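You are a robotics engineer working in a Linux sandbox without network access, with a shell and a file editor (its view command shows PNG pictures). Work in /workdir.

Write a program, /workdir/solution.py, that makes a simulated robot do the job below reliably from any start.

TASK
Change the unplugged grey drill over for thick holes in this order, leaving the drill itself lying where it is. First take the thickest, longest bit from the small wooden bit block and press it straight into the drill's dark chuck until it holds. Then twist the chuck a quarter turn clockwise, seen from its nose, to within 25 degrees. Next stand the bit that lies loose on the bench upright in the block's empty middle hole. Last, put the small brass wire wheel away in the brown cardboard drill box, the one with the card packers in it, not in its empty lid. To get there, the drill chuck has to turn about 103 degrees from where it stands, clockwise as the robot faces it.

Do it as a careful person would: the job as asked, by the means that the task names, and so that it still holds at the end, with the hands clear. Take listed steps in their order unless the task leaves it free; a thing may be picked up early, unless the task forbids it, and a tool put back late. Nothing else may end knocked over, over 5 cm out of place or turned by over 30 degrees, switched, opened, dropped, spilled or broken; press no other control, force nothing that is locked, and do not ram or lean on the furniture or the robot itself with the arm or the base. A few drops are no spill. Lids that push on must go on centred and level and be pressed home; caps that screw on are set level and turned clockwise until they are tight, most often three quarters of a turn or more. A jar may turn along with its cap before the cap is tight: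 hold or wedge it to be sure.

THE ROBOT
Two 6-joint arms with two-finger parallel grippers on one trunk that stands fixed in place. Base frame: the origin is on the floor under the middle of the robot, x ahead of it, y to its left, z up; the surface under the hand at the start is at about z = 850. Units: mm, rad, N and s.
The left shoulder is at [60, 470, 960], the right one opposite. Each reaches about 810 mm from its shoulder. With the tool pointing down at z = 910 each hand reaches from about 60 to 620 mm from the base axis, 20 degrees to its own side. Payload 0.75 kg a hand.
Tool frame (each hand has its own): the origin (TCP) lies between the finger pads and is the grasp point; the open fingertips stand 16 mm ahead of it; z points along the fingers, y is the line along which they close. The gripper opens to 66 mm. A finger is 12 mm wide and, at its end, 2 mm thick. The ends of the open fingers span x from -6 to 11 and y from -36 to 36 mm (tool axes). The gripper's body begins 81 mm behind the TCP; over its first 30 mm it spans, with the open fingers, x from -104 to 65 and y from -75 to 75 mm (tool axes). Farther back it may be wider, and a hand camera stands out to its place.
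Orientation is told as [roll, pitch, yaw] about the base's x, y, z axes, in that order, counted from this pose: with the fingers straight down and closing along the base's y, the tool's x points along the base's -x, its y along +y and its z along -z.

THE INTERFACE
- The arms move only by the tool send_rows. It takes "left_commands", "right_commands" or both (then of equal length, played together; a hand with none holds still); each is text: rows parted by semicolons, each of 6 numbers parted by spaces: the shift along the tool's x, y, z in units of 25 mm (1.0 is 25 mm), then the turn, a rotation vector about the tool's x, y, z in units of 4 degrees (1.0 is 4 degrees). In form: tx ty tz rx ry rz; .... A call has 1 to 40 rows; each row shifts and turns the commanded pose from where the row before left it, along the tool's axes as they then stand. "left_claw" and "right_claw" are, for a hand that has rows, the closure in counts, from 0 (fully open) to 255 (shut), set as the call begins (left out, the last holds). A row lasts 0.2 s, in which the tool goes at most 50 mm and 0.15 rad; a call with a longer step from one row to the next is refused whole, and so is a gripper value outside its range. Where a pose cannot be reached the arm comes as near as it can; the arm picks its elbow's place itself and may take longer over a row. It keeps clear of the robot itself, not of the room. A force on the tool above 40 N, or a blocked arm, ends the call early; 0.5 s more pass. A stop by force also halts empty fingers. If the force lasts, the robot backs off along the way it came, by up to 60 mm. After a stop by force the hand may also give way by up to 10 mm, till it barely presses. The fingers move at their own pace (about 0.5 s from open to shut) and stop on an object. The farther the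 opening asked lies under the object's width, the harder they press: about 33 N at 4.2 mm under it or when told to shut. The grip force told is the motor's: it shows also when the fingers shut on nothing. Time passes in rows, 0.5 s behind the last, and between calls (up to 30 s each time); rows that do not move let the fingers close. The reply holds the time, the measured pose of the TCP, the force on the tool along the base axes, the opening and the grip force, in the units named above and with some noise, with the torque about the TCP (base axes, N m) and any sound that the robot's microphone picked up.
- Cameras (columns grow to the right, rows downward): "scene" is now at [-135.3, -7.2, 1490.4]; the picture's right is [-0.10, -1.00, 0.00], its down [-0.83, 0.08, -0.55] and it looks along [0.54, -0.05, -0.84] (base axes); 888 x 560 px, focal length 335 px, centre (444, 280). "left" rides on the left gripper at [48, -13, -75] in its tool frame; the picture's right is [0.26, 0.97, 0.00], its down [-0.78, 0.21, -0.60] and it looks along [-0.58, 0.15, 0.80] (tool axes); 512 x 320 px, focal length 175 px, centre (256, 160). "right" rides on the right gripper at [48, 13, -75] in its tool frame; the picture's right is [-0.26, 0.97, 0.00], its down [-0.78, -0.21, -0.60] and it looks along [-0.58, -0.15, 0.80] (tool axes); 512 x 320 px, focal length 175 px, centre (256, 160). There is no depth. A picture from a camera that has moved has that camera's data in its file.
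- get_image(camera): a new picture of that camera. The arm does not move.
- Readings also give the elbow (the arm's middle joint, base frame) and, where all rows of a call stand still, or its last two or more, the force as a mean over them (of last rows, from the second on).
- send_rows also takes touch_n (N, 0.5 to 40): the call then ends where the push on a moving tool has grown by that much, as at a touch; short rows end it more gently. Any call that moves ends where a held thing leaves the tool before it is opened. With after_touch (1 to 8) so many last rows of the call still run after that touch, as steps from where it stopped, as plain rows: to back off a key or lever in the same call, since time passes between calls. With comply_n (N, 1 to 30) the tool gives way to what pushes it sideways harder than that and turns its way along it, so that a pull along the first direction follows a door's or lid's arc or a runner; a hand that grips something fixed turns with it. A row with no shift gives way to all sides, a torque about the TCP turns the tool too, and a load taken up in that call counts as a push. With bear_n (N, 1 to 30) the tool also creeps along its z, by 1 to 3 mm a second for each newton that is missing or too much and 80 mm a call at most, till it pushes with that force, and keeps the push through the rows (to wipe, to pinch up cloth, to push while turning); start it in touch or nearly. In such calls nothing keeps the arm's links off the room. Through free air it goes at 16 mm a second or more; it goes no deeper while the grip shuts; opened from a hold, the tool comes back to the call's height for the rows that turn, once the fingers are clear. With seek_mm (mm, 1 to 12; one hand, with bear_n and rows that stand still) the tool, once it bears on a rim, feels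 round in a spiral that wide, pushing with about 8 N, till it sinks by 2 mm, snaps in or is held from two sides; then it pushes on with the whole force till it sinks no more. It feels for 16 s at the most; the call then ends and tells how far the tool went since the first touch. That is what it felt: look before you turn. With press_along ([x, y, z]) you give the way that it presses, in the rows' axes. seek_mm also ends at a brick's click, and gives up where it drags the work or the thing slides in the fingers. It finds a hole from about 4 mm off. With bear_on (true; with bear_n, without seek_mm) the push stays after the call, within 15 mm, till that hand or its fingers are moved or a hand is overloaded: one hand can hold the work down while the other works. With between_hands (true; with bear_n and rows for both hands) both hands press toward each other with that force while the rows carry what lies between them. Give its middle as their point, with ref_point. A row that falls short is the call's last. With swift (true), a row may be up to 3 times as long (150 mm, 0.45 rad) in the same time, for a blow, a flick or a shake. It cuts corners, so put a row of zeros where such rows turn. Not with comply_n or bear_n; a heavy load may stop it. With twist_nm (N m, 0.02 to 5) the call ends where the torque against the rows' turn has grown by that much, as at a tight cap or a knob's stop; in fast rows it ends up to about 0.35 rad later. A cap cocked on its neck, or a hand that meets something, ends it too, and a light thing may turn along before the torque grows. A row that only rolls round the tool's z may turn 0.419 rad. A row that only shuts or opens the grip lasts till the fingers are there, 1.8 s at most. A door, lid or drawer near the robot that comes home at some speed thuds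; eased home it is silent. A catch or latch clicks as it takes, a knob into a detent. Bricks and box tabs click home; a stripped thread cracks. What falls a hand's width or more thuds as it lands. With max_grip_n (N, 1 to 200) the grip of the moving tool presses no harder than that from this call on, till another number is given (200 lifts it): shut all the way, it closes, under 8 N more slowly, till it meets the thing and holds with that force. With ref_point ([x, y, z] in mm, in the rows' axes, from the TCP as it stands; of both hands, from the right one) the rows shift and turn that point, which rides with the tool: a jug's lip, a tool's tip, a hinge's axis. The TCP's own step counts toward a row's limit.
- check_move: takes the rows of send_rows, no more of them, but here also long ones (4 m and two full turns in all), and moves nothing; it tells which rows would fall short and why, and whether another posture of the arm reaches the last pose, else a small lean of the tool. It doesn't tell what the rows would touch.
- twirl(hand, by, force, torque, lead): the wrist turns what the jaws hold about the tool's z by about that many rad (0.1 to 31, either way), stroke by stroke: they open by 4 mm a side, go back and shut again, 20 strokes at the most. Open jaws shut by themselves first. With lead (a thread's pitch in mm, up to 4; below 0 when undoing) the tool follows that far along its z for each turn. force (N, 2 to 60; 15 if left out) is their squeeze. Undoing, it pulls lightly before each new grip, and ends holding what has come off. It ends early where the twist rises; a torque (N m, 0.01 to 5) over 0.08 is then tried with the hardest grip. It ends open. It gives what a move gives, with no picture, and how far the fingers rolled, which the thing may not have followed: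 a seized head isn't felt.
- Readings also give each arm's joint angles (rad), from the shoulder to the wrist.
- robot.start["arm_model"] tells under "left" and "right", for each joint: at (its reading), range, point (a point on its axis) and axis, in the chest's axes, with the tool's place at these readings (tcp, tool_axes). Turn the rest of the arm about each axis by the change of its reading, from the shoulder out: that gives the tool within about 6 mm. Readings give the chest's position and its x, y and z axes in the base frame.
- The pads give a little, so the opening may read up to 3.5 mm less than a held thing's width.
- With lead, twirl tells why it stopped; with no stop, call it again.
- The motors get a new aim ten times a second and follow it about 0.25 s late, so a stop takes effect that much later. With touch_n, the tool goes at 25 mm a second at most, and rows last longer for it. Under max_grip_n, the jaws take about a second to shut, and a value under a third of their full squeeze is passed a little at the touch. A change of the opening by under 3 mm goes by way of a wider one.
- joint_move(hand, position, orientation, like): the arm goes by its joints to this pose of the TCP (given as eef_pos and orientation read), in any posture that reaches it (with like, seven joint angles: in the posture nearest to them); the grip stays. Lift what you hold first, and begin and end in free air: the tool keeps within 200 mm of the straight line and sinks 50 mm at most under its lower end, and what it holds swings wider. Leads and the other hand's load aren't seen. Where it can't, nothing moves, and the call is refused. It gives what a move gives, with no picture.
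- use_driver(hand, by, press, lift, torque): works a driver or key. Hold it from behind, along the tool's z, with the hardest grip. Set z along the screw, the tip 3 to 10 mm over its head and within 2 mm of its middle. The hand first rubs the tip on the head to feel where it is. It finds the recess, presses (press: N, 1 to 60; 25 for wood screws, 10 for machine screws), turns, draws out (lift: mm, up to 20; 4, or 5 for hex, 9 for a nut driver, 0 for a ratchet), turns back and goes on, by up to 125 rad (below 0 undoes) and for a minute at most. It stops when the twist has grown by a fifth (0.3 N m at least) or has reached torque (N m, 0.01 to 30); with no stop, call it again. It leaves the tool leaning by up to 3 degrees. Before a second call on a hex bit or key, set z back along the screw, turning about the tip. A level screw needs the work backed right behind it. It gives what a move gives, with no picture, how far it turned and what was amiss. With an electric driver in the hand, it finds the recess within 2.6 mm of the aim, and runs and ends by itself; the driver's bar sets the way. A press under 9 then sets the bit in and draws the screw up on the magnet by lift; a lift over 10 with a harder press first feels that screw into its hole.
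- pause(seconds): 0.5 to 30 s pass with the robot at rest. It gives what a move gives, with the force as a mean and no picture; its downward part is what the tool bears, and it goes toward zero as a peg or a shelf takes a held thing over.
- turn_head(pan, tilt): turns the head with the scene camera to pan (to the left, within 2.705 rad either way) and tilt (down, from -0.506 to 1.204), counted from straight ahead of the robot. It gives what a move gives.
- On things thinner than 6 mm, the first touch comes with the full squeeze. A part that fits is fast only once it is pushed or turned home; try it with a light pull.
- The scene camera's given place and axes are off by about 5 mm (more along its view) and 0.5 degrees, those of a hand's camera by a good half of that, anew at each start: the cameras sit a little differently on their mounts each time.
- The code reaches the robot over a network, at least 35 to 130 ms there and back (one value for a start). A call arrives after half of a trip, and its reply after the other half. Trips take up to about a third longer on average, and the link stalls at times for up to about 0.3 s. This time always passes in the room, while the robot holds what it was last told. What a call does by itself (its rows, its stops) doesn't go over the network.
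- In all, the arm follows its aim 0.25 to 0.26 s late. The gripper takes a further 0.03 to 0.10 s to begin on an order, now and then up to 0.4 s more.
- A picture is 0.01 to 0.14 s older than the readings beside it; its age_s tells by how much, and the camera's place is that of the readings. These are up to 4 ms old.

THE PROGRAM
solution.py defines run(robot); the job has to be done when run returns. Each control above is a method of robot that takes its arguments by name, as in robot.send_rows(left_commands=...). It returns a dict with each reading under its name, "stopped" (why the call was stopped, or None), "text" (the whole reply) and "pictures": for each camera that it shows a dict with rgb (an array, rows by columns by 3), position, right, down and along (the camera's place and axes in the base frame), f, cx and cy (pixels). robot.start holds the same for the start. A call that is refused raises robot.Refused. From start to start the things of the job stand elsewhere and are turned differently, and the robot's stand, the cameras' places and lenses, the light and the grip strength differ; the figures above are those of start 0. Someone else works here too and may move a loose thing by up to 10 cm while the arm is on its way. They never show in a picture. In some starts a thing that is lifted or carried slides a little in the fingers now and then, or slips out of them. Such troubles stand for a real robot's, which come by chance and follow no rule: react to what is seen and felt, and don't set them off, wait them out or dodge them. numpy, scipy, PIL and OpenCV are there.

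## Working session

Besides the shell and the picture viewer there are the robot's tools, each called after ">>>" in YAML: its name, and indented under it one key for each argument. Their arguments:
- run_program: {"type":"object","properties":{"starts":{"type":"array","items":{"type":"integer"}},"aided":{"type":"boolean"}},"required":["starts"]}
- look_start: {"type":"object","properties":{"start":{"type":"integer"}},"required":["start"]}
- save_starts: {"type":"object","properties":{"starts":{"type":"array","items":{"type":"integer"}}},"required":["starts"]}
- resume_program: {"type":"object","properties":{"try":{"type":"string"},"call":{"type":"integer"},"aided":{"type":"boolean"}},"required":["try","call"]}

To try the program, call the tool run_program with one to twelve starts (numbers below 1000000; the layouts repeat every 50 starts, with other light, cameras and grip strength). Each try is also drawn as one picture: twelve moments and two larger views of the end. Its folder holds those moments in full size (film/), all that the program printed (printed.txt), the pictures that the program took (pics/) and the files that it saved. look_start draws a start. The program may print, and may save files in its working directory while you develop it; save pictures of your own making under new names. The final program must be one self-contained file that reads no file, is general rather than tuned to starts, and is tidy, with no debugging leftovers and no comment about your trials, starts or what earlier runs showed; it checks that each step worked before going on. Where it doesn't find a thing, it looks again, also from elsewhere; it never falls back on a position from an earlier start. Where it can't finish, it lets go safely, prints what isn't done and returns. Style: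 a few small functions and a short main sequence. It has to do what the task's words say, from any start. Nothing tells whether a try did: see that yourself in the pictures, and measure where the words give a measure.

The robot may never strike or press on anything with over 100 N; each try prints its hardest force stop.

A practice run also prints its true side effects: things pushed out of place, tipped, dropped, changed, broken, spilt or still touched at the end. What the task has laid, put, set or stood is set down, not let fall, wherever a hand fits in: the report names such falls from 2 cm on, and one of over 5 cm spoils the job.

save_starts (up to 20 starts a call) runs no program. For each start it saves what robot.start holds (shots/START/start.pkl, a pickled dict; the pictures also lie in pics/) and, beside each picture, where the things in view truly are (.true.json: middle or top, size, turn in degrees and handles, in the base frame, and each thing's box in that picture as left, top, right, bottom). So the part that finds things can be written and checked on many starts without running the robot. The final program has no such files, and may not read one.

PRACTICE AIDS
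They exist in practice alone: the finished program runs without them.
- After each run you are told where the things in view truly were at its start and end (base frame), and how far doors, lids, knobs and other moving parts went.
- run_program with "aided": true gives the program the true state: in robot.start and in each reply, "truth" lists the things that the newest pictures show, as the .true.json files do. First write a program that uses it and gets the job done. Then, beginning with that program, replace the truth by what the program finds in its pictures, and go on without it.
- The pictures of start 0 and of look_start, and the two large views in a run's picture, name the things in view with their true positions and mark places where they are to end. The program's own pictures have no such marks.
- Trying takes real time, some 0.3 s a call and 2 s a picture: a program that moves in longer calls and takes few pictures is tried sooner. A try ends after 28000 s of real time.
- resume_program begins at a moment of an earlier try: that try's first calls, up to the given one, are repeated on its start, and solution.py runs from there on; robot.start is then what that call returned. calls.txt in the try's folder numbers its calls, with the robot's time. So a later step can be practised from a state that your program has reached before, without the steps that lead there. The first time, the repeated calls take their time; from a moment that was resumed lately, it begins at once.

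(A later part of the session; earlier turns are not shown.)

```bash
cd /workdir; ls; wc -l src/*; cat src/00_head.py src/10_arm.py
```

```text
__pycache__
exp
lib
pics
runs
shots
solution.py
src
start0
tools
view
  109 src/00_head.py
  187 src/10_arm.py
  193 src/20_view.py
  221 src/30_parts.py
  162 src/40_room.py
  282 src/50_job.py
   37 src/90_main.py
 1191 total
"""Change the drill over: thick bit into the chuck, twist the chuck, loose bit
into the block, wire wheel into the box.

The arms' readings are off by degrees, so the program first calibrates both arms
and all cameras against the grain of the bench. Everything is then measured by
fitting outlines of the known parts to the calibrated pictures.
"""
from copy import copy
from functools import cached_property
from itertools import product

import cv2
import numpy as np
from numpy.linalg import inv
from scipy import ndimage
from scipy.optimize import least_squares
from scipy.spatial import cKDTree
from scipy.spatial.transform import Rotation

X, Y, Z = np.eye(3)
DEG = np.pi / 180
BENCH = 850.0
AREA_CORNER, AREA_SIZE = np.array([120.0, -640.0]), (720, 1280)


class Trouble(Exception):
    """A step did not go as planned."""


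# ---------------------------------------------------------------- geometry

def norm(v):
    return np.linalg.norm(v, axis=-1)


def unit(v):
    return np.asarray(v) / norm(v)[..., None]


def turn(axis, angle=1.0):
    vectors = np.multiply.outer(angle, axis)
    return Rotation.from_rotvec(vectors.reshape(-1, 3)).as_matrix().reshape(vectors.shape + (3,))


def rotvec(matrix):
    return Rotation.from_matrix(matrix[..., :3, :3]).as_rotvec()


def heading(azimuth, elevation=0.0):
    return turn(Z, azimuth) @ turn(Y, -elevation) @ X


def pose(axes, origin):
    result = np.zeros(np.shape(axes)[:-2] + (4, 4))
    result[..., :3, :3], result[..., :3, 3], result[..., 3, 3] = axes, origin, 1
    return result


def apply(frame, points):
    return np.asarray(points) @ frame[:3, :3].T + frame[:3, 3]


def shifted(frame, shift):
    return pose(frame[:3, :3], frame[:3, 3] + shift)


def ahead(frame, distance, spin=0.0):
    """The frame moved along its own z and spun about it."""
    return frame @ pose(turn(Z, spin), distance * Z)


def about(point, rotation):
    return pose(rotation, point - rotation @ point)


def axes_from(z, x):
    """Right-handed axes with this z and with x as near to the given one as can be."""
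    y = unit(np.cross(z, x))
    return np.column_stack([np.cross(y, unit(z)), y, unit(z)])


def straight(start, end, step=20.0):
    """Poses along the straight way from start (left out) to end."""
    shift, spin = end[:3, 3] - start[:3, 3], rotvec(end @ inv(start))
    count = int(max(norm(shift), 300 * norm(spin)) / step) + 1
    share = np.arange(1, count + 1) / count
    return pose(turn(spin, share) @ start[:3, :3], start[:3, 3] + np.outer(share, shift))


def span(start, end, step):
    return np.linspace(start, end, int(np.max(np.abs(np.subtract(end, start))) / step) + 2)


def taper(near, far, step=15.0):
    """Points all through a tapered block, each end given as (z, x from, x to, y from, y to)."""
    return np.array([(x, y, z) for z, x0, x1, y0, y1 in span(near, far, step)
                     for x in span(x0, x1, step) for y in span(y0, y1, step)])


def brick(xs, ys, zs, step=15.0):
    return taper((zs[0], *xs, *ys), (zs[1], *xs, *ys), step)


def lathe(*profile):
    """Points on a convex round piece, given by (z, radius) pairs."""
    levels = np.concatenate([span(a, b, 6) for a, b in zip(profile, profile[1:])])
    ring = heading(np.arange(24) * 15 * DEG)
    return np.concatenate([z * Z + radius * ring for z, radius in levels])


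# -------------------------------------------------------------------- arms

APPROACH = 50


class Arm:
    """One arm. Poses are true ones; joint angles are those that the motors read."""

    FINGERS_DOWN = np.diag([-1.0, 1.0, -1.0])
    STIFFNESS = np.array([130, 90, 330, 60, 60, 20]) * 1000.0
    FINGER = [taper((15.5, -2.5, 8, 0, 2.5), (-30, -15, 20.5, 3, 23), 5),
              taper((-30, -15, 20.5, 3, 23), (-80, -28, 34, 6, 30), 12)]
    BODY = [brick((-32, 32), (-75, 75), (-125, -80)), brick((-112, -40), (-22, 22), (-155, -81)),
            brick((38, 65), (-28, 28), (-112, -80)), lathe((-125, 35), (-230, 38))[::5]]

    def __init__(self, robot, name, call):
        self.name, self.call = name, call
        model = robot.start["arm_model"][name]
        chest = np.round(robot.start["chest position"])
        joints = np.array(model["point"])[[1, 3, 5]] + chest
        tool = pose(proper(np.transpose(model["tool_axes"])), model["tcp"] + chest)
        self.shoulder = joints[0]
        self.links = norm(np.diff([*joints, tool[:3, 3]], axis=0))
        self.mount = inv(tool) @ camera_pose(robot.start["pictures"][name])
        self.errors = np.zeros(18)  # of the base (6), the joints' zeros (6), the camera (6)
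        self.q = self.read_joints(tool)
        self.aim, self.command = self.q, tool
        real = [0, 1, 3, 4, 5, 6]
        self.limits = np.array(model["range"])[real]
        self.limits[1:3] += (self.q - np.array(model["at"])[real])[1:3, None]
        self.limits[2, 0], self.limits[4] = 0.3, (0.3, 1.95)
        self.width, self.angles = robot.start[name + "_width"], model["at"]
        self.held = self.hold = None  # the part in the fingers, and its pose in the tool frame

    def read_chain(self, q):
        """Elbow, wrist and tool pose as the readings have them."""
        upper = turn(Z, q[..., 0]) @ turn(Y, q[..., 1])
        fore = upper @ turn(Y, q[..., 2])
        hand = fore @ turn(Z, q[..., 3]) @ turn(Y, q[..., 4]) @ turn(Z, q[..., 5])
        elbow = self.shoulder + self.links[0] * upper[..., 2]
        wrist = elbow + self.links[1] * fore[..., 2]
        return elbow, wrist, pose(hand, wrist + self.links[2] * hand[..., 2])

    def read_joints(self, tool):
        upper, fore, hand = self.links
        w = tool[..., :3, 3] - hand * tool[..., :3, 2] - self.shoulder
        waist = np.arctan2(w[..., 1], w[..., 0])
        elbow = np.arccos(np.clip((norm(w) ** 2 - upper ** 2 - fore ** 2) / (2 * upper * fore), -1, 1))
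        lean = (np.arctan2(norm(w[..., :2]), w[..., 2])
                - np.arctan2(fore * np.sin(elbow), upper + fore * np.cos(elbow)))
        m = turn(Y, -lean - elbow) @ turn(Z, -waist) @ tool[..., :3, :3]
        return np.stack([waist, lean, elbow, np.arctan2(m[..., 1, 2], m[..., 0, 2]),
                         np.arccos(np.clip(m[..., 2, 2], -1, 1)),
                         np.arctan2(m[..., 2, 1], -m[..., 2, 0])], axis=-1)

    def base(self):
        return shifted(about(self.shoulder, turn(self.errors[3:6])), self.errors[:3])

    def tool(self, q=None):
        return self.base() @ self.read_chain((self.q if q is None else q) + self.errors[6:12])[2]

    def joints(self, tool):
        return self.read_joints(inv(self.base()) @ tool) - self.errors[6:12]

    def eye(self):
        """The camera's pose in the tool frame."""
        return self.mount @ pose(turn(self.errors[15:18]), self.errors[12:15])

    def hand(self, width):
        """The hand's convex pieces in the tool frame, fingers first."""
        return [(piece + width / 2 * Y) * (1, side, 1) for piece in self.FINGER for side in (1, -1)] + self.BODY

    def load(self):
        return [apply(self.hold, self.held.points[::3])] if self.held else []

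    def pieces(self, q, width):
        """The convex pieces of hand and forearm in the room."""
        elbow, wrist = apply(self.base(), self.read_chain(q + self.errors[6:12])[:2])
        forearm = apply(pose(axes_from(elbow - wrist, Y), wrist), lathe((0, 40), (self.links[1], 40))[::5])
        return [apply(self.tool(q), piece) for piece in self.hand(width)] + [forearm]

    def slack(self, q):
        """How far the joints are from the ends of their useful range."""
        return np.minimum(q - self.limits[:, 0], self.limits[:, 1] - q).min(axis=-1)

    def levers(self, q, point=np.zeros(3)):
        """How a point of the tool moves with each joint, a row to a joint."""
        tools = self.tool(q[..., None, :] + 1e-5 * np.eye(7, 6))
        places = tools[..., :3, :3] @ point + tools[..., :3, 3]
        return (places[..., :6, :] - places[..., 6:, :]) / 1e-5

    def lag(self, q, way):
        """How far the aim must lead joints that move this way (-1 to 1), for friction and weight."""
        reach = norm((self.read_chain(q)[1] - self.shoulder)[..., :2])
        lead = way * np.array([2.6, 0, 6, 3.3, 3.6, 3]) + self.levers(q)[..., 2] * [0, 0.004, 0.011, 0.03, 0.026, 0]
        lead[..., 1] += (way[..., 1] - 1) * (4 + 0.033 * reach)
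        return lead / 1000

    def note(self, reply):
        axes = Rotation.from_euler("xyz", reply[self.name + "_orientation"]).as_matrix()
        self.q = self.read_joints(pose(axes @ self.FINGERS_DOWN, reply[self.name + "_eef_pos"]))
        self.width, self.angles = reply[self.name + "_width"], reply[self.name + "_joint angles"]

    def send(self, aims, **options):
        """Plays joint aims, one to a row. Rows count in 0.1 mm and mrad; the rest is carried over."""
        rows = []
        for self.aim in np.array(aims):
            for goal in straight(self.command, self.read_chain(self.aim)[2], 44):
                step = inv(self.command) @ goal
                shift, spin = step[:3, 3].round(1), rotvec(step).round(3)
                self.command = self.command @ pose(turn(spin), shift)
                rows.append(" ".join(f"{v:.6f}" for v in [*shift / 25, *spin / (4 * DEG)]))
        for first in range(0, len(rows), 40):
            options[self.name + "_commands"] = ";".join(rows[first:first + 40])
            reply = self.call("send_rows", **options)
            if reply["stopped"]:
                self.aim, self.command = self.q, self.read_chain(self.q)[2]
                raise Trouble(f"the {self.name} arm was stopped ({reply['stopped']})")

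    def nudge(self, aim):
        """Sets a nearby joint aim outright, which is steadier than a row."""
        tool = self.read_chain(aim)[2]
        angles = Rotation.from_matrix(tool[:3, :3] @ self.FINGERS_DOWN).as_euler("xyz")
        try:
            self.call("joint_move", hand=self.name, position=list(tool[:3, 3]), orientation=list(angles),
                      like=list(self.angles))
            self.aim, self.command = aim, tool
        except Trouble:
            self.send([aim])

    def gap(self, goal, point):
        return apply(goal, point) - apply(self.tool(), point)

    def aim_at(self, goal, point):
        """The joint aim that brings a point of the tool to where a nearby goal pose has it."""
        gap, levers = self.gap(goal, point), self.levers(self.q, point)
        change = self.joints(goal) - self.q
        change -= np.clip(change, -0.008, 0.008)
        change += (gap - change @ levers) @ np.linalg.pinv(levers)
        way = np.clip(change / (np.abs(change).max() + 1e-9) * 4 * min(norm(gap), 1), -1, 1)
        return self.q + change + self.lag(self.q, way)

    def settle(self, goal, point=np.zeros(3), within=0.7, tries=8):
        for _ in range(tries):
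            if norm(self.gap(goal, point)) > within:
                self.nudge(self.aim_at(goal, point))

    def press(self, goal, point, force):
        """Steers for the goal while that point of the tool pushes with this force."""
        self.send([self.aim_at(goal, point) + self.levers(self.q, point) @ force / self.STIFFNESS])

    def relax(self):
        self.nudge(self.q + self.lag(self.q, np.zeros(6)))

    def follow(self, path):
        """Follows joint angles, leading each joint by its friction."""
        steps = np.diff([self.q, *path], axis=0)
        if np.abs(steps).max() > 1:
            raise Trouble(f"the {self.name} arm cannot go that way")
        aims = path + self.lag(path, np.clip(steps / 0.001, -1, 1))
        self.send([*aims, aims[-1]])

    def path(self, stops):
        """Joint angles from the present ones through these stops, a row's length apart."""
        fine = np.concatenate([np.linspace(a, b, 60) for a, b in zip([self.q, *stops], stops)])
        steps = inv(self.tool(fine[:-1])) @ self.tool(fine[1:])
        rows = np.cumsum([0, *np.maximum(norm(steps[:, :3, 3]) / 32, norm(rotvec(steps)) / 0.125)])
        marks = np.linspace(0, rows[-1], int(rows[-1]) + 2)[1:]
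        return np.column_stack([np.interp(marks, rows, joint) for joint in fine.T])

    def move(self, goal, step=8.0):
        """Moves the tool, or what it holds, straight to where the goal has it."""
        hold = self.hold if self.held else np.eye(4)
        self.follow(self.joints(straight(self.tool() @ hold, goal @ hold, step) @ inv(hold)))

    def grip(self, opening):
        self.send([self.aim] * 3, **{self.name + "_claw": round(255 * (1 - opening / 66))})
        return self.width

    def let_go(self, opening):
        """Opens the fingers and backs the hand away."""
        self.relax()
        self.grip(opening)
        self.held = None
        self.move(ahead(self.tool(), -APPROACH))
```

```bash
cd /workdir; cat src/20_view.py src/30_parts.py
```

```text
# ----------------------------------------------------------------- cameras

def proper(axes):
    return Rotation.from_matrix(axes).as_matrix()


def camera_pose(picture):
    axes = np.column_stack([picture["right"], picture["down"], picture["along"]])
    return pose(proper(axes), picture["position"])


def blur(image, sigma):
    return cv2.GaussianBlur(image, None, sigma)


def sample(image, pixels, method=cv2.INTER_LINEAR):
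    """The image at these pixels, which come in rows and columns; zero outside of it."""
    return cv2.remap(image, np.float32(pixels), None, method)


class View:
    """A picture with the pose of its camera."""

    def __init__(self, picture, arm=None):
        self.rgb, self.arm, self.f = np.asarray(picture["rgb"]), arm, picture["f"]
        self.lens = np.array([[self.f, 0, picture["cx"] - 0.5], [0, self.f, picture["cy"] - 0.5], Z])
        self.pose = self.told = camera_pose(picture)
        self.q = arm.read_joints(self.told @ inv(arm.mount)) if arm else None
        self.matches, self.hands = None, {}

    @property
    def place(self):
        return self.pose[:3, 3]

    def project(self, points):
        seen = (np.asarray(points) - self.place) @ self.pose[:3, :3] @ self.lens.T
        return np.where(seen[..., 2:] > 5, seen[..., :2] / np.maximum(seen[..., 2:], 5), -1e3)

    def hit(self, pixels, height=BENCH):
        """Where the rays through these pixels reach the given height."""
        rays = np.insert(np.asarray(pixels, float), 2, 1, axis=-1) @ (self.pose[:3, :3] @ inv(self.lens)).T
        return self.place + rays * (height - self.place[2]) / rays[..., 2:]

    def from_above(self, image, height=BENCH):
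        """The image laid onto a level plane, one pixel to a millimetre: columns are x, rows y."""
        plane = np.column_stack([X, Y, np.append(AREA_CORNER, height) - self.place])
        warp = self.lens @ self.pose[:3, :3].T @ plane
        flat = cv2.warpPerspective(image, warp, AREA_SIZE, flags=cv2.INTER_LINEAR | cv2.WARP_INVERSE_MAP)
        rows, columns = np.ogrid[:AREA_SIZE[1], :AREA_SIZE[0]]
        flat[warp[2, 0] * columns + warp[2, 1] * rows + warp[2, 2] <= 0] = 0
        return flat

    def riding(self, arm):
        """This view as seen from that arm's tool frame."""
        view = copy(self)
        view.free, view.pose = self.free, inv(arm.tool(self.hands[arm][0])) @ self.pose
        return view

    def cover(self, pieces):
        """The pixels that these convex pieces take up."""
        mask = np.zeros(self.rgb.shape[:2], np.uint8)
        for piece in pieces:
            ahead = piece[(piece - self.place) @ self.pose[:3, 2] > 5]
            if len(ahead):
                cv2.fillConvexPoly(mask, cv2.convexHull(np.int32(self.project(ahead).round())), 1)
        return mask

    @cached_property
    def free(self):
        """One where the robot does not hide the room, else zero."""
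        hidden = self.cover(piece for arm, state in self.hands.items()
                            for piece in arm.pieces(*state)[:4 if arm is self.arm else None])
        return np.float32(cv2.erode(1 - hidden, np.ones((7, 7)), borderValue=0))

    @cached_property
    def shades(self):
        """Lightness and two colour differences, scaled so that edges count alike in all three."""
        red, green, blue = cv2.split(np.sqrt(np.float32(self.rgb) + 4))
        return cv2.merge([green, 4 * (red - green), 3 * (green - blue)])

    @cached_property
    def tints(self):
        """How olive, light, steely and edgy each pixel is, the bench being zero."""
        red, green, blue = cv2.split(blur(np.float32(self.rgb), 0.6))
        edges = norm(np.hypot(*np.gradient(blur(self.shades, 0.6), axis=(0, 1))))
        tints = cv2.merge([25 * (green - (red + blue) / 2) / (red + 15), 2 * np.log(green + 10),
                           8 * (1.08 * green - red) / (blur(red, 8) + 15), 2 * edges / (blur(edges, 4) + 0.2)])
        return tints - np.median(tints[red > 1.4 * blue + 6], axis=0)

    def grain(self):
        """Features of the bench's surface: their places, pixels and descriptors."""
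        red, blue = self.rgb[..., 0].astype(float), self.rgb[..., 2]
        brown = cv2.morphologyEx(np.uint8(red > 1.4 * blue + 6), cv2.MORPH_CLOSE, np.ones((3, 3)))
        mask = cv2.erode(self.from_above(brown), np.ones((9, 9)))
        grey = self.from_above(cv2.cvtColor(self.rgb, cv2.COLOR_RGB2GRAY))
        keys, descriptors = cv2.SIFT_create(contrastThreshold=0.01).detectAndCompute(grey, mask)
        places = np.array([[*(key.pt + AREA_CORNER), BENCH] for key in keys]).reshape(-1, 3)
        return places, self.project(places), descriptors


class Rig:
    """Both arms and the scene camera, calibrated against each other."""

    SCENE_SPREAD = np.repeat([5, 0.01], 3)
    ARM_SPREAD = np.repeat([4, 0.01, 0.015, 0.06, 3, 0.005], 3)

    def __init__(self, robot):
        self.robot, self.sounds = robot, ""
        self.arms = self.left, self.right = Arm(robot, "left", self.call), Arm(robot, "right", self.call)
        self.errors = np.zeros(42)
        self.views = []
        self.reference = self.reference_grain = None

    def call(self, control, **arguments):
        """Works a control, and notes the readings and sounds in its reply."""
        try:
            reply = getattr(self.robot, control)(**arguments)
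        except self.robot.Refused as refusal:
            raise Trouble(refusal) from None
        for arm in self.arms:
            arm.note(reply)
        self.sounds += reply.get("heard", "")
        return reply

    def scene(self):
        view = View(self.robot.get_image(camera="scene")["pictures"]["scene"])
        if self.reference is None:
            self.reference, self.reference_grain = view, view.grain()
        view.pose = self.reference.pose
        self.keep(view)
        return view

    def look(self, arm):
        self.call("pause", seconds=0.5)
        view = View(self.robot.get_image(camera=arm.name)["pictures"][arm.name], arm)
        arm.q, view.pose = view.q, arm.tool(view.q) @ arm.eye()
        self.keep(view)
        if self.match(view):
            self.calibrate()
        return view

    def keep(self, view):
        view.hands = {arm: (arm.q, arm.width) for arm in self.arms}
        self.views.append(view)

    def match(self, view):
        """Pairs the bench's grain in a hand's picture with that in the scene picture."""
        places, pixels, descriptors = view.grain()
        known_places, known_pixels, known = self.reference_grain
        if len(places) < 20:
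            return False
        pairs = np.array([(a.queryIdx, a.trainIdx) for a, b in cv2.BFMatcher().knnMatch(descriptors, known, k=2)
                          if a.distance < 0.8 * b.distance
                          and norm(places[a.queryIdx] - known_places[a.trainIdx]) < 120])
        if len(pairs) < 20:
            return False
        agree = cv2.findHomography(places[pairs[:, 0], :2], known_places[pairs[:, 1], :2], cv2.RANSAC, 1.5)[1]
        pairs = pairs[agree.ravel() > 0]
        if len(pairs) < 20:
            return False
        pairs = pairs[::len(pairs) // 150 + 1]
        view.matches = pixels[pairs[:, 0]], known_pixels[pairs[:, 1]]
        return True

    def assume(self, errors):
        """Places all views by these errors, which count in units of their usual spread."""
        scene = errors[:6] * self.SCENE_SPREAD
        for view in self.views:
            if view.arm is None:
                view.pose = self.reference.told @ pose(turn(scene[3:]), scene[:3])
        for arm, own in (self.left, errors[6:24]), (self.right, errors[24:]):
            arm.errors = own * self.ARM_SPREAD
            views = [view for view in self.views if view.arm is arm]
            if views:
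                for view, camera in zip(views, arm.tool(np.array([view.q for view in views])) @ arm.eye()):
                    view.pose = camera

    def calibrate(self):
        def misfit(errors):
            self.assume(errors)
            gaps = [errors]
            for view in self.views:
                if view.matches:
                    seen = view.hit(view.matches[0])
                    blur = np.hypot(0.4, 0.2 * norm(seen - view.place) ** 2 / (view.place[2] - BENCH) / view.f)
                    gap = (seen - self.reference.hit(view.matches[1]))[:, :2] / blur[:, None]
                    gaps.append((gap / (1 + gap ** 2) ** 0.25).ravel())
            return np.concatenate(gaps)

        self.errors = least_squares(misfit, self.errors, method="lm", ftol=1e-4, max_nfev=1500).x
        self.assume(self.errors)


# ------------------------------------------------------------------- parts

OLIVE, LIGHT, STEELY, EDGY = range(4)
LYING, LEANING = axes_from(X, Z), axes_from(heading(0, 28 * DEG), Z)
REVERSED = pose(turn(X, np.pi), 0)


def clue(tint, start, end, reach):
    """Seen from above, there is more of this tint along a line than at some reach from it."""
    line = np.linspace(start, end, 6)
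    return tint, line, line + reach


def ring_clue(tint, radius, other, squash=1.0, part=(0, 330)):
    ring = heading(np.linspace(*part, 12) * DEG)[:, :2] * (squash, 1)
    return tint, radius * ring, other * ring


class Part:
    """A thing to be found.

    shapes: groups of convex pieces; the edge of each group shows in a picture.
    rests: the ways it can rest, each as height, axes and clues.
    spread: how far it may be shifted and turned, in its own axes, from where the clues put it.
    fluff: convex pieces that take up room but show no edge.
    """

    def __init__(self, name, shapes, rests, spread, fluff=()):
        self.name, self.shapes, self.rests, self.spread = name, shapes, rests, np.array(spread)
        self.points = np.concatenate([piece for shape in (*shapes, fluff) for piece in shape])
        self.middle = (self.points.min(axis=0) + self.points.max(axis=0)) / 2


def bit(name, radius, length):
    shank, flutes = lathe((0, 0.97 * radius), (-29, 0.97 * radius)), lathe((-29, 0.9 * radius), (3 - length, 0.9 * radius), (-length, 0.3))
    clues = [clue(STEELY, (-4, 0), (8 - length, 0), (0, side * (radius + 3))) for side in (1, -1)]
    clues += [clue(STEELY, (-6, -1), (-16, 1), (22, 0)), clue(STEELY, (6 - length, -1), (16 - length, 1), (-22, 0))]
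    part = Part(name, [[shank, flutes]], [(radius, LYING, clues)], (0.3, 3, 4, 0.05, 0.003, 0))
    part.radius, part.length = radius, length
    return part


def hole(x, side):
    return brick((x - side / 2, x + side / 2), (-side / 2, side / 2), (0, 0))


THICK_BIT, LOOSE_BIT = bit("thick bit", 4, 106), bit("loose bit", 3, 94)
CHUCK = [lathe((0, 8.7), (6.5, 8.7)), lathe((6.5, 12.1), (15.5, 12.1)), lathe((15.5, 16.7), (43, 16.3))]
DRILL = Part(
    "drill",
    [[*CHUCK, lathe((43, 15), (49, 26.3), (60, 29.7), (110, 34), (200, 34))]],
    [(30, LYING, [*(clue(OLIVE, (56, 22 * side), (150, 27 * side), (0, 16 * side)) for side in (1, -1)),
                  *(clue(STEELY, (6, 2 * side), (38, 10 * side), (0, 16 * side)) for side in (1, -1)),
                  clue(LIGHT, (52, -10), (52, 10), (-16, 0)), clue(STEELY, (195, 0), (190, 85), (45, 0))])],
    (6, 3, 6, 0.04, 0.07, 0))
NOSE = Part("chuck", [CHUCK, [lathe((0, 8.7), (0, 8.7))]], [], (1, 1, 1, 0.005, 0.005, 0))
BLOCK = Part(
    "bit block",
    [[brick((-60, 60), (-20, 20), (-30, 0), 6)], [brick((-60, 60), (-20, 20), (0, 0))], [hole(0, 7)],
     [lathe((0, 1.7), (60, 1.7)) - 42 * X]],
    [(30, np.eye(3), [*(clue(LIGHT, (-52, 14 * side), (52, 14 * side), (0, 16 * side)) for side in (1, -1)),
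                      *(clue(LIGHT, (54 * side, -14), (54 * side, 14), (16 * side, 0)) for side in (1, -1)),
                      clue(OLIVE, (-52, -10), (52, -10), (0, 50))])],
    (4, 4, 0.5, 0.003, 0.003, 0.05))
WHEEL = Part(
    "wire wheel",
    [[lathe((3, 13.2), (3, 13.2))], [lathe((3, 13.3), (-3, 13.3))]],
    [(44, np.eye(3), [ring_clue(OLIVE, 19, 32, part=(0, 165)), ring_clue(OLIVE, 19, 32, part=(180, 345)),
                      ring_clue(OLIVE, 19, 5), ring_clue(STEELY, 7, 32)]),
     (23, LEANING, [*(clue(OLIVE, (-4, 16 * side), (4, 20 * side), (0, 15 * side)) for side in (1, -1)),
                    *(clue(STEELY, (-22, 0), (-38, 0), (0, 12 * side)) for side in (1, -1)),
                    ring_clue(OLIVE, 19, 60, squash=0.47)])],
    (3, 3, 2, 0.04, 0.02, 0), [lathe((-2, 24), (2, 24)), lathe((0, 3), (-44, 3))])
WALLS = np.array([point for point in brick((-104, 104), (-124, 124), (-74, 0), 8)
                  if abs(point[0]) == 104 or abs(point[1]) == 124])
BOX = Part(
    "drill box",
    [[WALLS[WALLS[:, 2] == 0]], [WALLS]],
    [(74, np.eye(3), [*(clue(EDGY, (-90, 124 * side), (90, 124 * side), (0, -10 * side)) for side in (1, -1)),
                      *(clue(EDGY, (104 * side, -110), (104 * side, 110), (-10 * side, 0)) for side in (1, -1))])],
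    (3, 3, 1, 0.003, 0.003, 0.03))


# ------------------------------------------------------------------ seeing

def chart(views, grid):
    """The tints at these points, from all views, the sharpest counting most."""
    total, weights = 0, 1e-6
    for view in views:
        pixels = view.project(grid)
        sharpness = view.f * (view.place - grid)[..., 2] / norm(view.place - grid) ** 2
        weight = (sample(view.free, pixels) * np.clip(sharpness, 0, 0.5) ** 2)[..., None]
        total, weights = total + weight * sample(view.tints, pixels), weights + weight
    return np.float32(total / weights)


def candidates(part, views, count=4):
    """The poses on the bench that best meet the part's clues."""
    found, pad = [], 125
    for height, axes, clues in part.rests:
        grid = np.stack(np.meshgrid(np.arange(-50, 990, 2), np.arange(-820, 820, 2), BENCH + height), axis=-1)[:, :, 0]
        tints, grid = chart(views, grid).transpose(2, 0, 1).copy(), grid[pad:-pad, pad:-pad]
        windows = np.lib.stride_tricks.sliding_window_view(tints, grid.shape[:2], axis=(1, 2))
        for yaw in np.arange(0, 360, 4) * DEG:
            score = 1
            for tint, *lines in clues:
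                more, less = np.int32(np.round(np.array(lines) @ turn(Z, yaw)[:2, :2].T / 2)) + pad
                contrast = sum(np.tanh(windows[tint, a[1], a[0]] - windows[tint, b[1], b[0]]) for a, b in zip(more, less))
                score = score * np.maximum(contrast / len(more), 0)
            best = np.unravel_index(score.argmax(), score.shape)
            found.append((score[best] ** (1 / len(clues)), pose(turn(Z, yaw) @ axes, grid[best])))
    kept = []
    for score, place in sorted(found, key=lambda entry: -entry[0]):
        if all(norm((place - other)[:3, 3]) > 25 or norm(rotvec(place @ inv(other))) > 2.5 for _, other in kept):
            kept.append((score, place))
    return kept[:count]


def outline(part, place, view):
    """Points of the part that make its edges in this view, and the edges' normals in the picture."""
    points, normals = [np.zeros((0, 3))], [np.zeros((0, 2))]
    for shape in part.shapes:
        rims = [rim(piece, place, view) for piece in shape]
        for own, (rim_points, rim_normals, _) in enumerate(rims):
            pixels, shown = view.project(apply(place, rim_points)), np.ones(len(rim_points), bool)
            for other, (_, _, sides) in enumerate(rims):
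                shown &= other == own or (pixels @ sides[:, :2].T + sides[:, 2]).max(axis=1) > 0.3
            points.append(rim_points[shown])
            normals.append(rim_normals[shown])
    return np.concatenate(points), np.concatenate(normals)


def rim(piece, place, view):
    """Points round a convex piece as the view has it, their normals, and the lines of its sides."""
    pixels = view.project(apply(place, piece))
    near = np.abs(pixels - view.lens[:2, 2]).max(axis=1) < 900
    if near.sum() < 4:
        return np.zeros((0, 3)), np.zeros((0, 2)), Z[None]
    corners = cv2.convexHull(np.float32(pixels[near]), returnPoints=False).ravel()
    corners = piece[near][[*corners, corners[0]]]
    pixels = view.project(apply(place, corners))
    lengths = norm(np.diff(pixels, axis=0)) + 1e-9
    normals = np.diff(pixels, axis=0)[:, ::-1] * (1, -1) / lengths[:, None]
    along = np.interp(np.arange(0.7, lengths.sum(), 2.5), [0, *lengths.cumsum()], np.arange(len(corners)))
    side = along.astype(int)
    points = corners[side] + (along - side)[:, None] * np.diff(corners, axis=0)[side]
    return points, normals[side], np.column_stack([normals, -(normals * pixels[1:]).sum(axis=1)])


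def varied(place, change):
    return place @ pose(turn(change[..., 3:]), change[..., :3])


ACROSS = np.arange(-20, 20.1, 0.25)


def profiles(part, place, view):
    """The picture's edge strength across each outline point, and how these points shift with the pose."""
    points, normals = outline(part, place, view)
    pixels = np.array([view.project(apply(other, points)) for other in varied(place, 1e-4 * np.eye(7, 6))])
    shifts = ((pixels[:6] - pixels[6]) * normals).sum(axis=-1).T / 1e-4
    lines = pixels[6][:, None] + ACROSS[:, None] * normals[:, None]
    if not len(lines):
        return np.zeros((0, len(ACROSS))), shifts
    sideways = normals[:, None, ::-1] * (1, -1)
    shades = sum(sample(view.shades, lines + step * sideways, cv2.INTER_CUBIC) for step in (-1.5, -0.5, 0.5, 1.5))
    free = sample(view.free, lines)
    slopes = ndimage.gaussian_filter1d(shades, 1.5, axis=1, order=1) * free[..., None]
    edges, reddening = norm(slopes), slopes[..., 1]
    outside = np.roll(ndimage.uniform_filter1d(edges, 12, axis=1), -11, axis=1)
    strength = (1.4 * edges + 0.6 * reddening) / (ndimage.gaussian_filter1d(edges, 6, axis=1) + 2 * outside + 0.6)
    shown = free[:, len(ACROSS) // 2] > 0.5
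    return np.where(free > 0.5, strength - 0.35, 0)[shown], shifts[shown]


def climb(score, best, scatter):
    """The peak of a rugged score near best: by drawing ever closer tries, then along each axis."""
    chance = np.random.default_rng(0)
    for _ in range(8):
        tries = chance.multivariate_normal(best, scatter, 300)
        steps = tries[np.argsort(-score(tries))[:25]] - best
        best, scatter = best + steps.mean(axis=0), 0.8 * steps.T @ steps / len(steps) + 0.2 * scatter
    for axis in np.eye(len(best)):
        tries = best + np.outer(np.linspace(-1.3, 1.3, 81) ** 3, axis)
        best = tries[score(tries).argmax()]
    return best


def fit(part, guess, views, spread=None):
    """The pose near the guess at which the part's outlines lie best on the edges in the views."""
    def score(tries):
        columns = np.clip((tries - change) * spread @ shifts.T * 4 + len(ACROSS) / 2, 0, len(ACROSS) - 1)
        return strength[np.arange(len(strength)), columns.astype(int)].sum(axis=1) - 0.5 * norm(tries) ** 2

    spread, change = part.spread if spread is None else np.array(spread), np.zeros(6)
    for softness, scatter in (8, 1), (3, 0.1), (1, 0.01):
        strength, shifts = map(np.concatenate, zip(*(profiles(part, varied(guess, change * spread), view) for view in views)))
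        strength = ndimage.gaussian_filter1d(strength, softness, axis=1)
        change = climb(score, change, scatter * np.eye(6))
    return varied(guess, change * spread)


def clearness(part, place, views):
    """How well the outlines lie on edges: near zero by chance, near one for a true pose."""
    strength = np.concatenate([profiles(part, place, view)[0][:, len(ACROSS) // 2] for view in views])
    return strength.sum() / (len(strength) + 5)


def right_way_round(part, place, views):
    """A bit's pose or its reverse: the one with the shank where the looks change less along the bit."""
    ends, unrest = (place, ahead(place, -part.length) @ REVERSED), np.zeros(2)
    for view in views:
        across = part.radius * unit(np.cross(place[:3, 2], place[:3, 3] - view.place))
        strips = [view.project(apply(end, span(-4 * Z, -26 * Z, 0.5)) + span(-across, across, 1)[:, None]) for end in ends]
        if all(sample(view.free, strip).min() > 0.5 for strip in strips):
            shades = np.array([sample(view.shades, strip) for strip in strips])
            unrest += norm(ndimage.gaussian_filter1d(shades, 4, axis=2, order=1)).mean(axis=(1, 2))
    if unrest.max() <= 1.2 * unrest.min():
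        raise Trouble(f"the ends of the {part.name} cannot be told apart")
    return ends[unrest.argmin()]
```

```bash
cd /workdir; cat src/40_room.py
```

```text
# -------------------------------------------------------------------- room

class Room(Rig):
    """What is known of the things on the bench, and how the hands get about among them."""

    PARK = (250, 450, 0, 0, 0)
    SURVEY = [(330, 400, 0, 20, 0), (460, 380, -60, 0, 20), (480, 230, -170, 20, 0), (390, 80, -150, 15, 0),
              (290, 200, -110, -15, -15), (280, 50, -30, -10, 0), (330, 250, 30, 0, -20)]
    SIGHT = axes_from(Z - 0.15 * X, X)  # where a hand's camera sees past its fingers
    CLEAR = 0.2  # the clearness from which a thing counts as seen

    def __init__(self, robot):
        super().__init__(robot)
        self.places = {}
        self.cord = np.zeros((0, 3))
        self.front = self.twisted = 0
        self.chance = np.random.default_rng(0)

    def other(self, arm):
        return self.left if arm is self.right else self.right

    def high_pose(self, arm, x, y, yaw, pitch, roll):
        """A pose well above the bench, mirrored for the right arm."""
        side = 1 if arm is self.left else -1
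        axes = Rotation.from_euler("xyz", [side * roll, pitch, side * yaw], degrees=True).as_matrix()
        return pose(axes @ Arm.FINGERS_DOWN, (x, side * y, BENCH + 225))

    def obstacles(self, arm, but=None):
        other = self.other(arm)
        things = [apply(place, part.points) for part, place in self.places.items() if part is not but]
        load = [apply(other.tool(), piece) for piece in other.load()]
        return cKDTree(np.concatenate([self.cord, *things, *load, *other.pieces(other.q, other.width)]))

    def clearances(self, pieces, tools, obstacles):
        """How far each piece of a hand is from the obstacles and the bench, at each of these poses."""
        result = []
        for piece in pieces:
            points = piece @ tools[:, :3, :3].transpose(0, 2, 1) + tools[:, None, :3, 3]
            bench = np.maximum(points[..., 2] - BENCH, self.front - points[..., 0])
            result.append(np.minimum(obstacles.query(points, distance_upper_bound=50)[0], bench).min(axis=1))
        return np.array(result)

    def choose(self, options, opening=None, but=None):
        """Of options (cost, arm, poses, ...) the one that is cheapest, with reach and clearance counted in."""
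        obstacles = {arm: self.obstacles(arm, but) for arm in self.arms}
        ranked = []
        for cost, arm, tools, *rest in options:
            q = arm.joints(np.array(tools))
            slack = arm.slack(q).min()
            if slack > 0.02 and np.abs(np.diff(q, axis=0)).max(initial=0) < 1:
                strain = 3 * max(1 - slack / 0.3, 0) ** 2 + 0.1 * norm(q[0] - arm.q)
                ranked.append((cost + strain, arm, np.array(tools), *rest))
        least, best = 150, None
        for cost, arm, tools, *rest in sorted(ranked, key=lambda option: option[0]):
            if cost < least:
                pieces = arm.hand(opening or arm.width) + arm.load()
                cost += 10 * np.exp(-self.clearances(pieces, tools, obstacles[arm]).min(axis=1) / 6).sum()
            if cost < least:
                least, best = cost, (arm, tools, *rest)
        if best is None:
            raise Trouble("no pose is both within reach and clear")
        return best

    def travel(self, arm, goal):
        """Goes to the goal by the joints, the shoulder raised on the way as far as is needed."""
        obstacles, pieces, end = self.obstacles(arm), arm.hand(arm.width) + arm.load(), arm.joints(goal)
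        least, best, up = np.inf, None, -np.eye(6)[1]
        for first, last in sorted(product((0, 0.12, 0.25, 0.45), repeat=2), key=sum):
            path, cost = arm.path([arm.q + first * up, end + last * up, end]), first + last
            if cost < least:
                cost += 5 * np.exp(-self.clearances(pieces, arm.tool(path), obstacles).min(axis=0)[:-1] / 10).sum()
            if cost < least:
                least, best = cost, path
        arm.follow(best)

    def park(self, arm):
        self.travel(arm, self.high_pose(arm, *self.PARK))

    def survey(self):
        """Looks over the whole bench with all three cameras."""
        for arm in self.arms:
            self.park(arm)
            arm.relax()
        self.call("turn_head", pan=0, tilt=0.9)
        views = [self.scene()]
        for arm in self.arms:
            for stop in self.SURVEY:
                arm.follow(arm.path([arm.joints(self.high_pose(arm, *stop))]))
                views.append(self.look(arm))
            self.park(arm)
        grain = np.concatenate([view.hit(view.matches[0]) for view in self.views if view.matches])
        self.front = np.percentile(grain[:, 0], 0.3) - 20
        return views

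    def map_cord(self):
        """Finds the cells of space that look like cord from every side."""
        grid = np.float32(np.mgrid[200:800:5, -600:400:5, BENCH + 5:BENCH + 200:5].transpose(1, 2, 3, 0))
        thin = empty = 0
        for view in self.views:
            likeness = cv2.dilate(np.minimum(blur(view.tints[..., OLIVE], 0.7), view.tints[..., STEELY] + 0.3), None)
            narrow = likeness - cv2.morphologyEx(likeness, cv2.MORPH_OPEN, np.ones((17, 17)))
            pixels = view.project(grid.reshape(len(grid), -1, 3))
            empty = empty + sample(view.free * np.clip(2.5 * (1 - likeness), 0, 1), pixels)
            thin = thin + sample(view.free * (narrow > 0.7), pixels)
        cord = ((thin > 2.5) & (empty < 0.95)).reshape(grid.shape[:3])
        strands = ndimage.label(ndimage.binary_dilation(cord), np.ones((3, 3, 3)))[0]
        self.cord = grid[cord & (np.bincount(strands[cord], minlength=strands.max() + 1) > 60)[strands]]
        for part, place in self.places.items():
            self.cord = self.cord[cKDTree(apply(place, part.points)).query(self.cord)[0] > 10]

    def inspect(self, arm, point, distance, count=2, taken=(), elevations=(50, 65, 80)):
        """Looks at a point from several sides, other than those already taken."""
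        views, taken = [], list(taken)
        for _ in range(count):
            options = []
            for azimuth, elevation, spin in product(range(0, 360, 30), elevations, range(10, 360, 45)):
                side = heading(azimuth * DEG, elevation * DEG)
                axes = axes_from(-side, heading(spin * DEG)) @ self.SIGHT.T
                alike = sum(np.exp(-3 * norm(side - other) ** 2) for other in taken)
                options.append((2 * alike + 0.2 * self.chance.random(), arm, [pose(axes, point + distance * side - axes @ arm.mount[:3, 3])]))
            self.travel(arm, self.choose(options)[1][0])
            views.append(self.look(arm))
            taken.append(unit(views[-1].place - point))
        return views

    def search(self, part, views):
        """Looks for the part all over the bench in these views, and notes where it most likely is."""
        self.places.pop(part, None)
        others = [apply(place, other.middle) for other, place in self.places.items() if other is not BOX]
        most = 0.4 * self.CLEAR
        for score, guess in candidates(part, views):
            if score > most and all(norm(apply(guess, part.middle) - middle) > 25 for middle in others):
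                place = fit(part, guess, views)
                score *= clearness(part, place, views)
                if score > most:
                    most, self.places[part] = score, place

    def confirm(self, part, views, spread=None):
        """Refines the part's place, and tells whether the views, the last of them too, show it there."""
        place = fit(part, self.places[part], views, spread)
        seen = min(clearness(part, place, views), 1.5 * clearness(part, place, views[-1:])) > self.CLEAR
        if seen:
            self.places[part] = place
        return seen

    def locate(self, part, arm, distance=190, count=2):
        """Finds the part anew from close by: where it was last seen, else anywhere on the bench."""
        for attempt in range(4):
            views = []
            if part in self.places:
                views = self.inspect(arm, apply(self.places[part], part.middle), distance, count)
                if self.confirm(part, views):
                    return views
            self.search(part, self.survey() if attempt == 2 else [*views[-1:], self.overview()])
        raise Trouble(f"the {part.name} is nowhere to be seen")

    def overview(self):
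        for arm in self.arms:
            self.park(arm)
        return self.scene()
```

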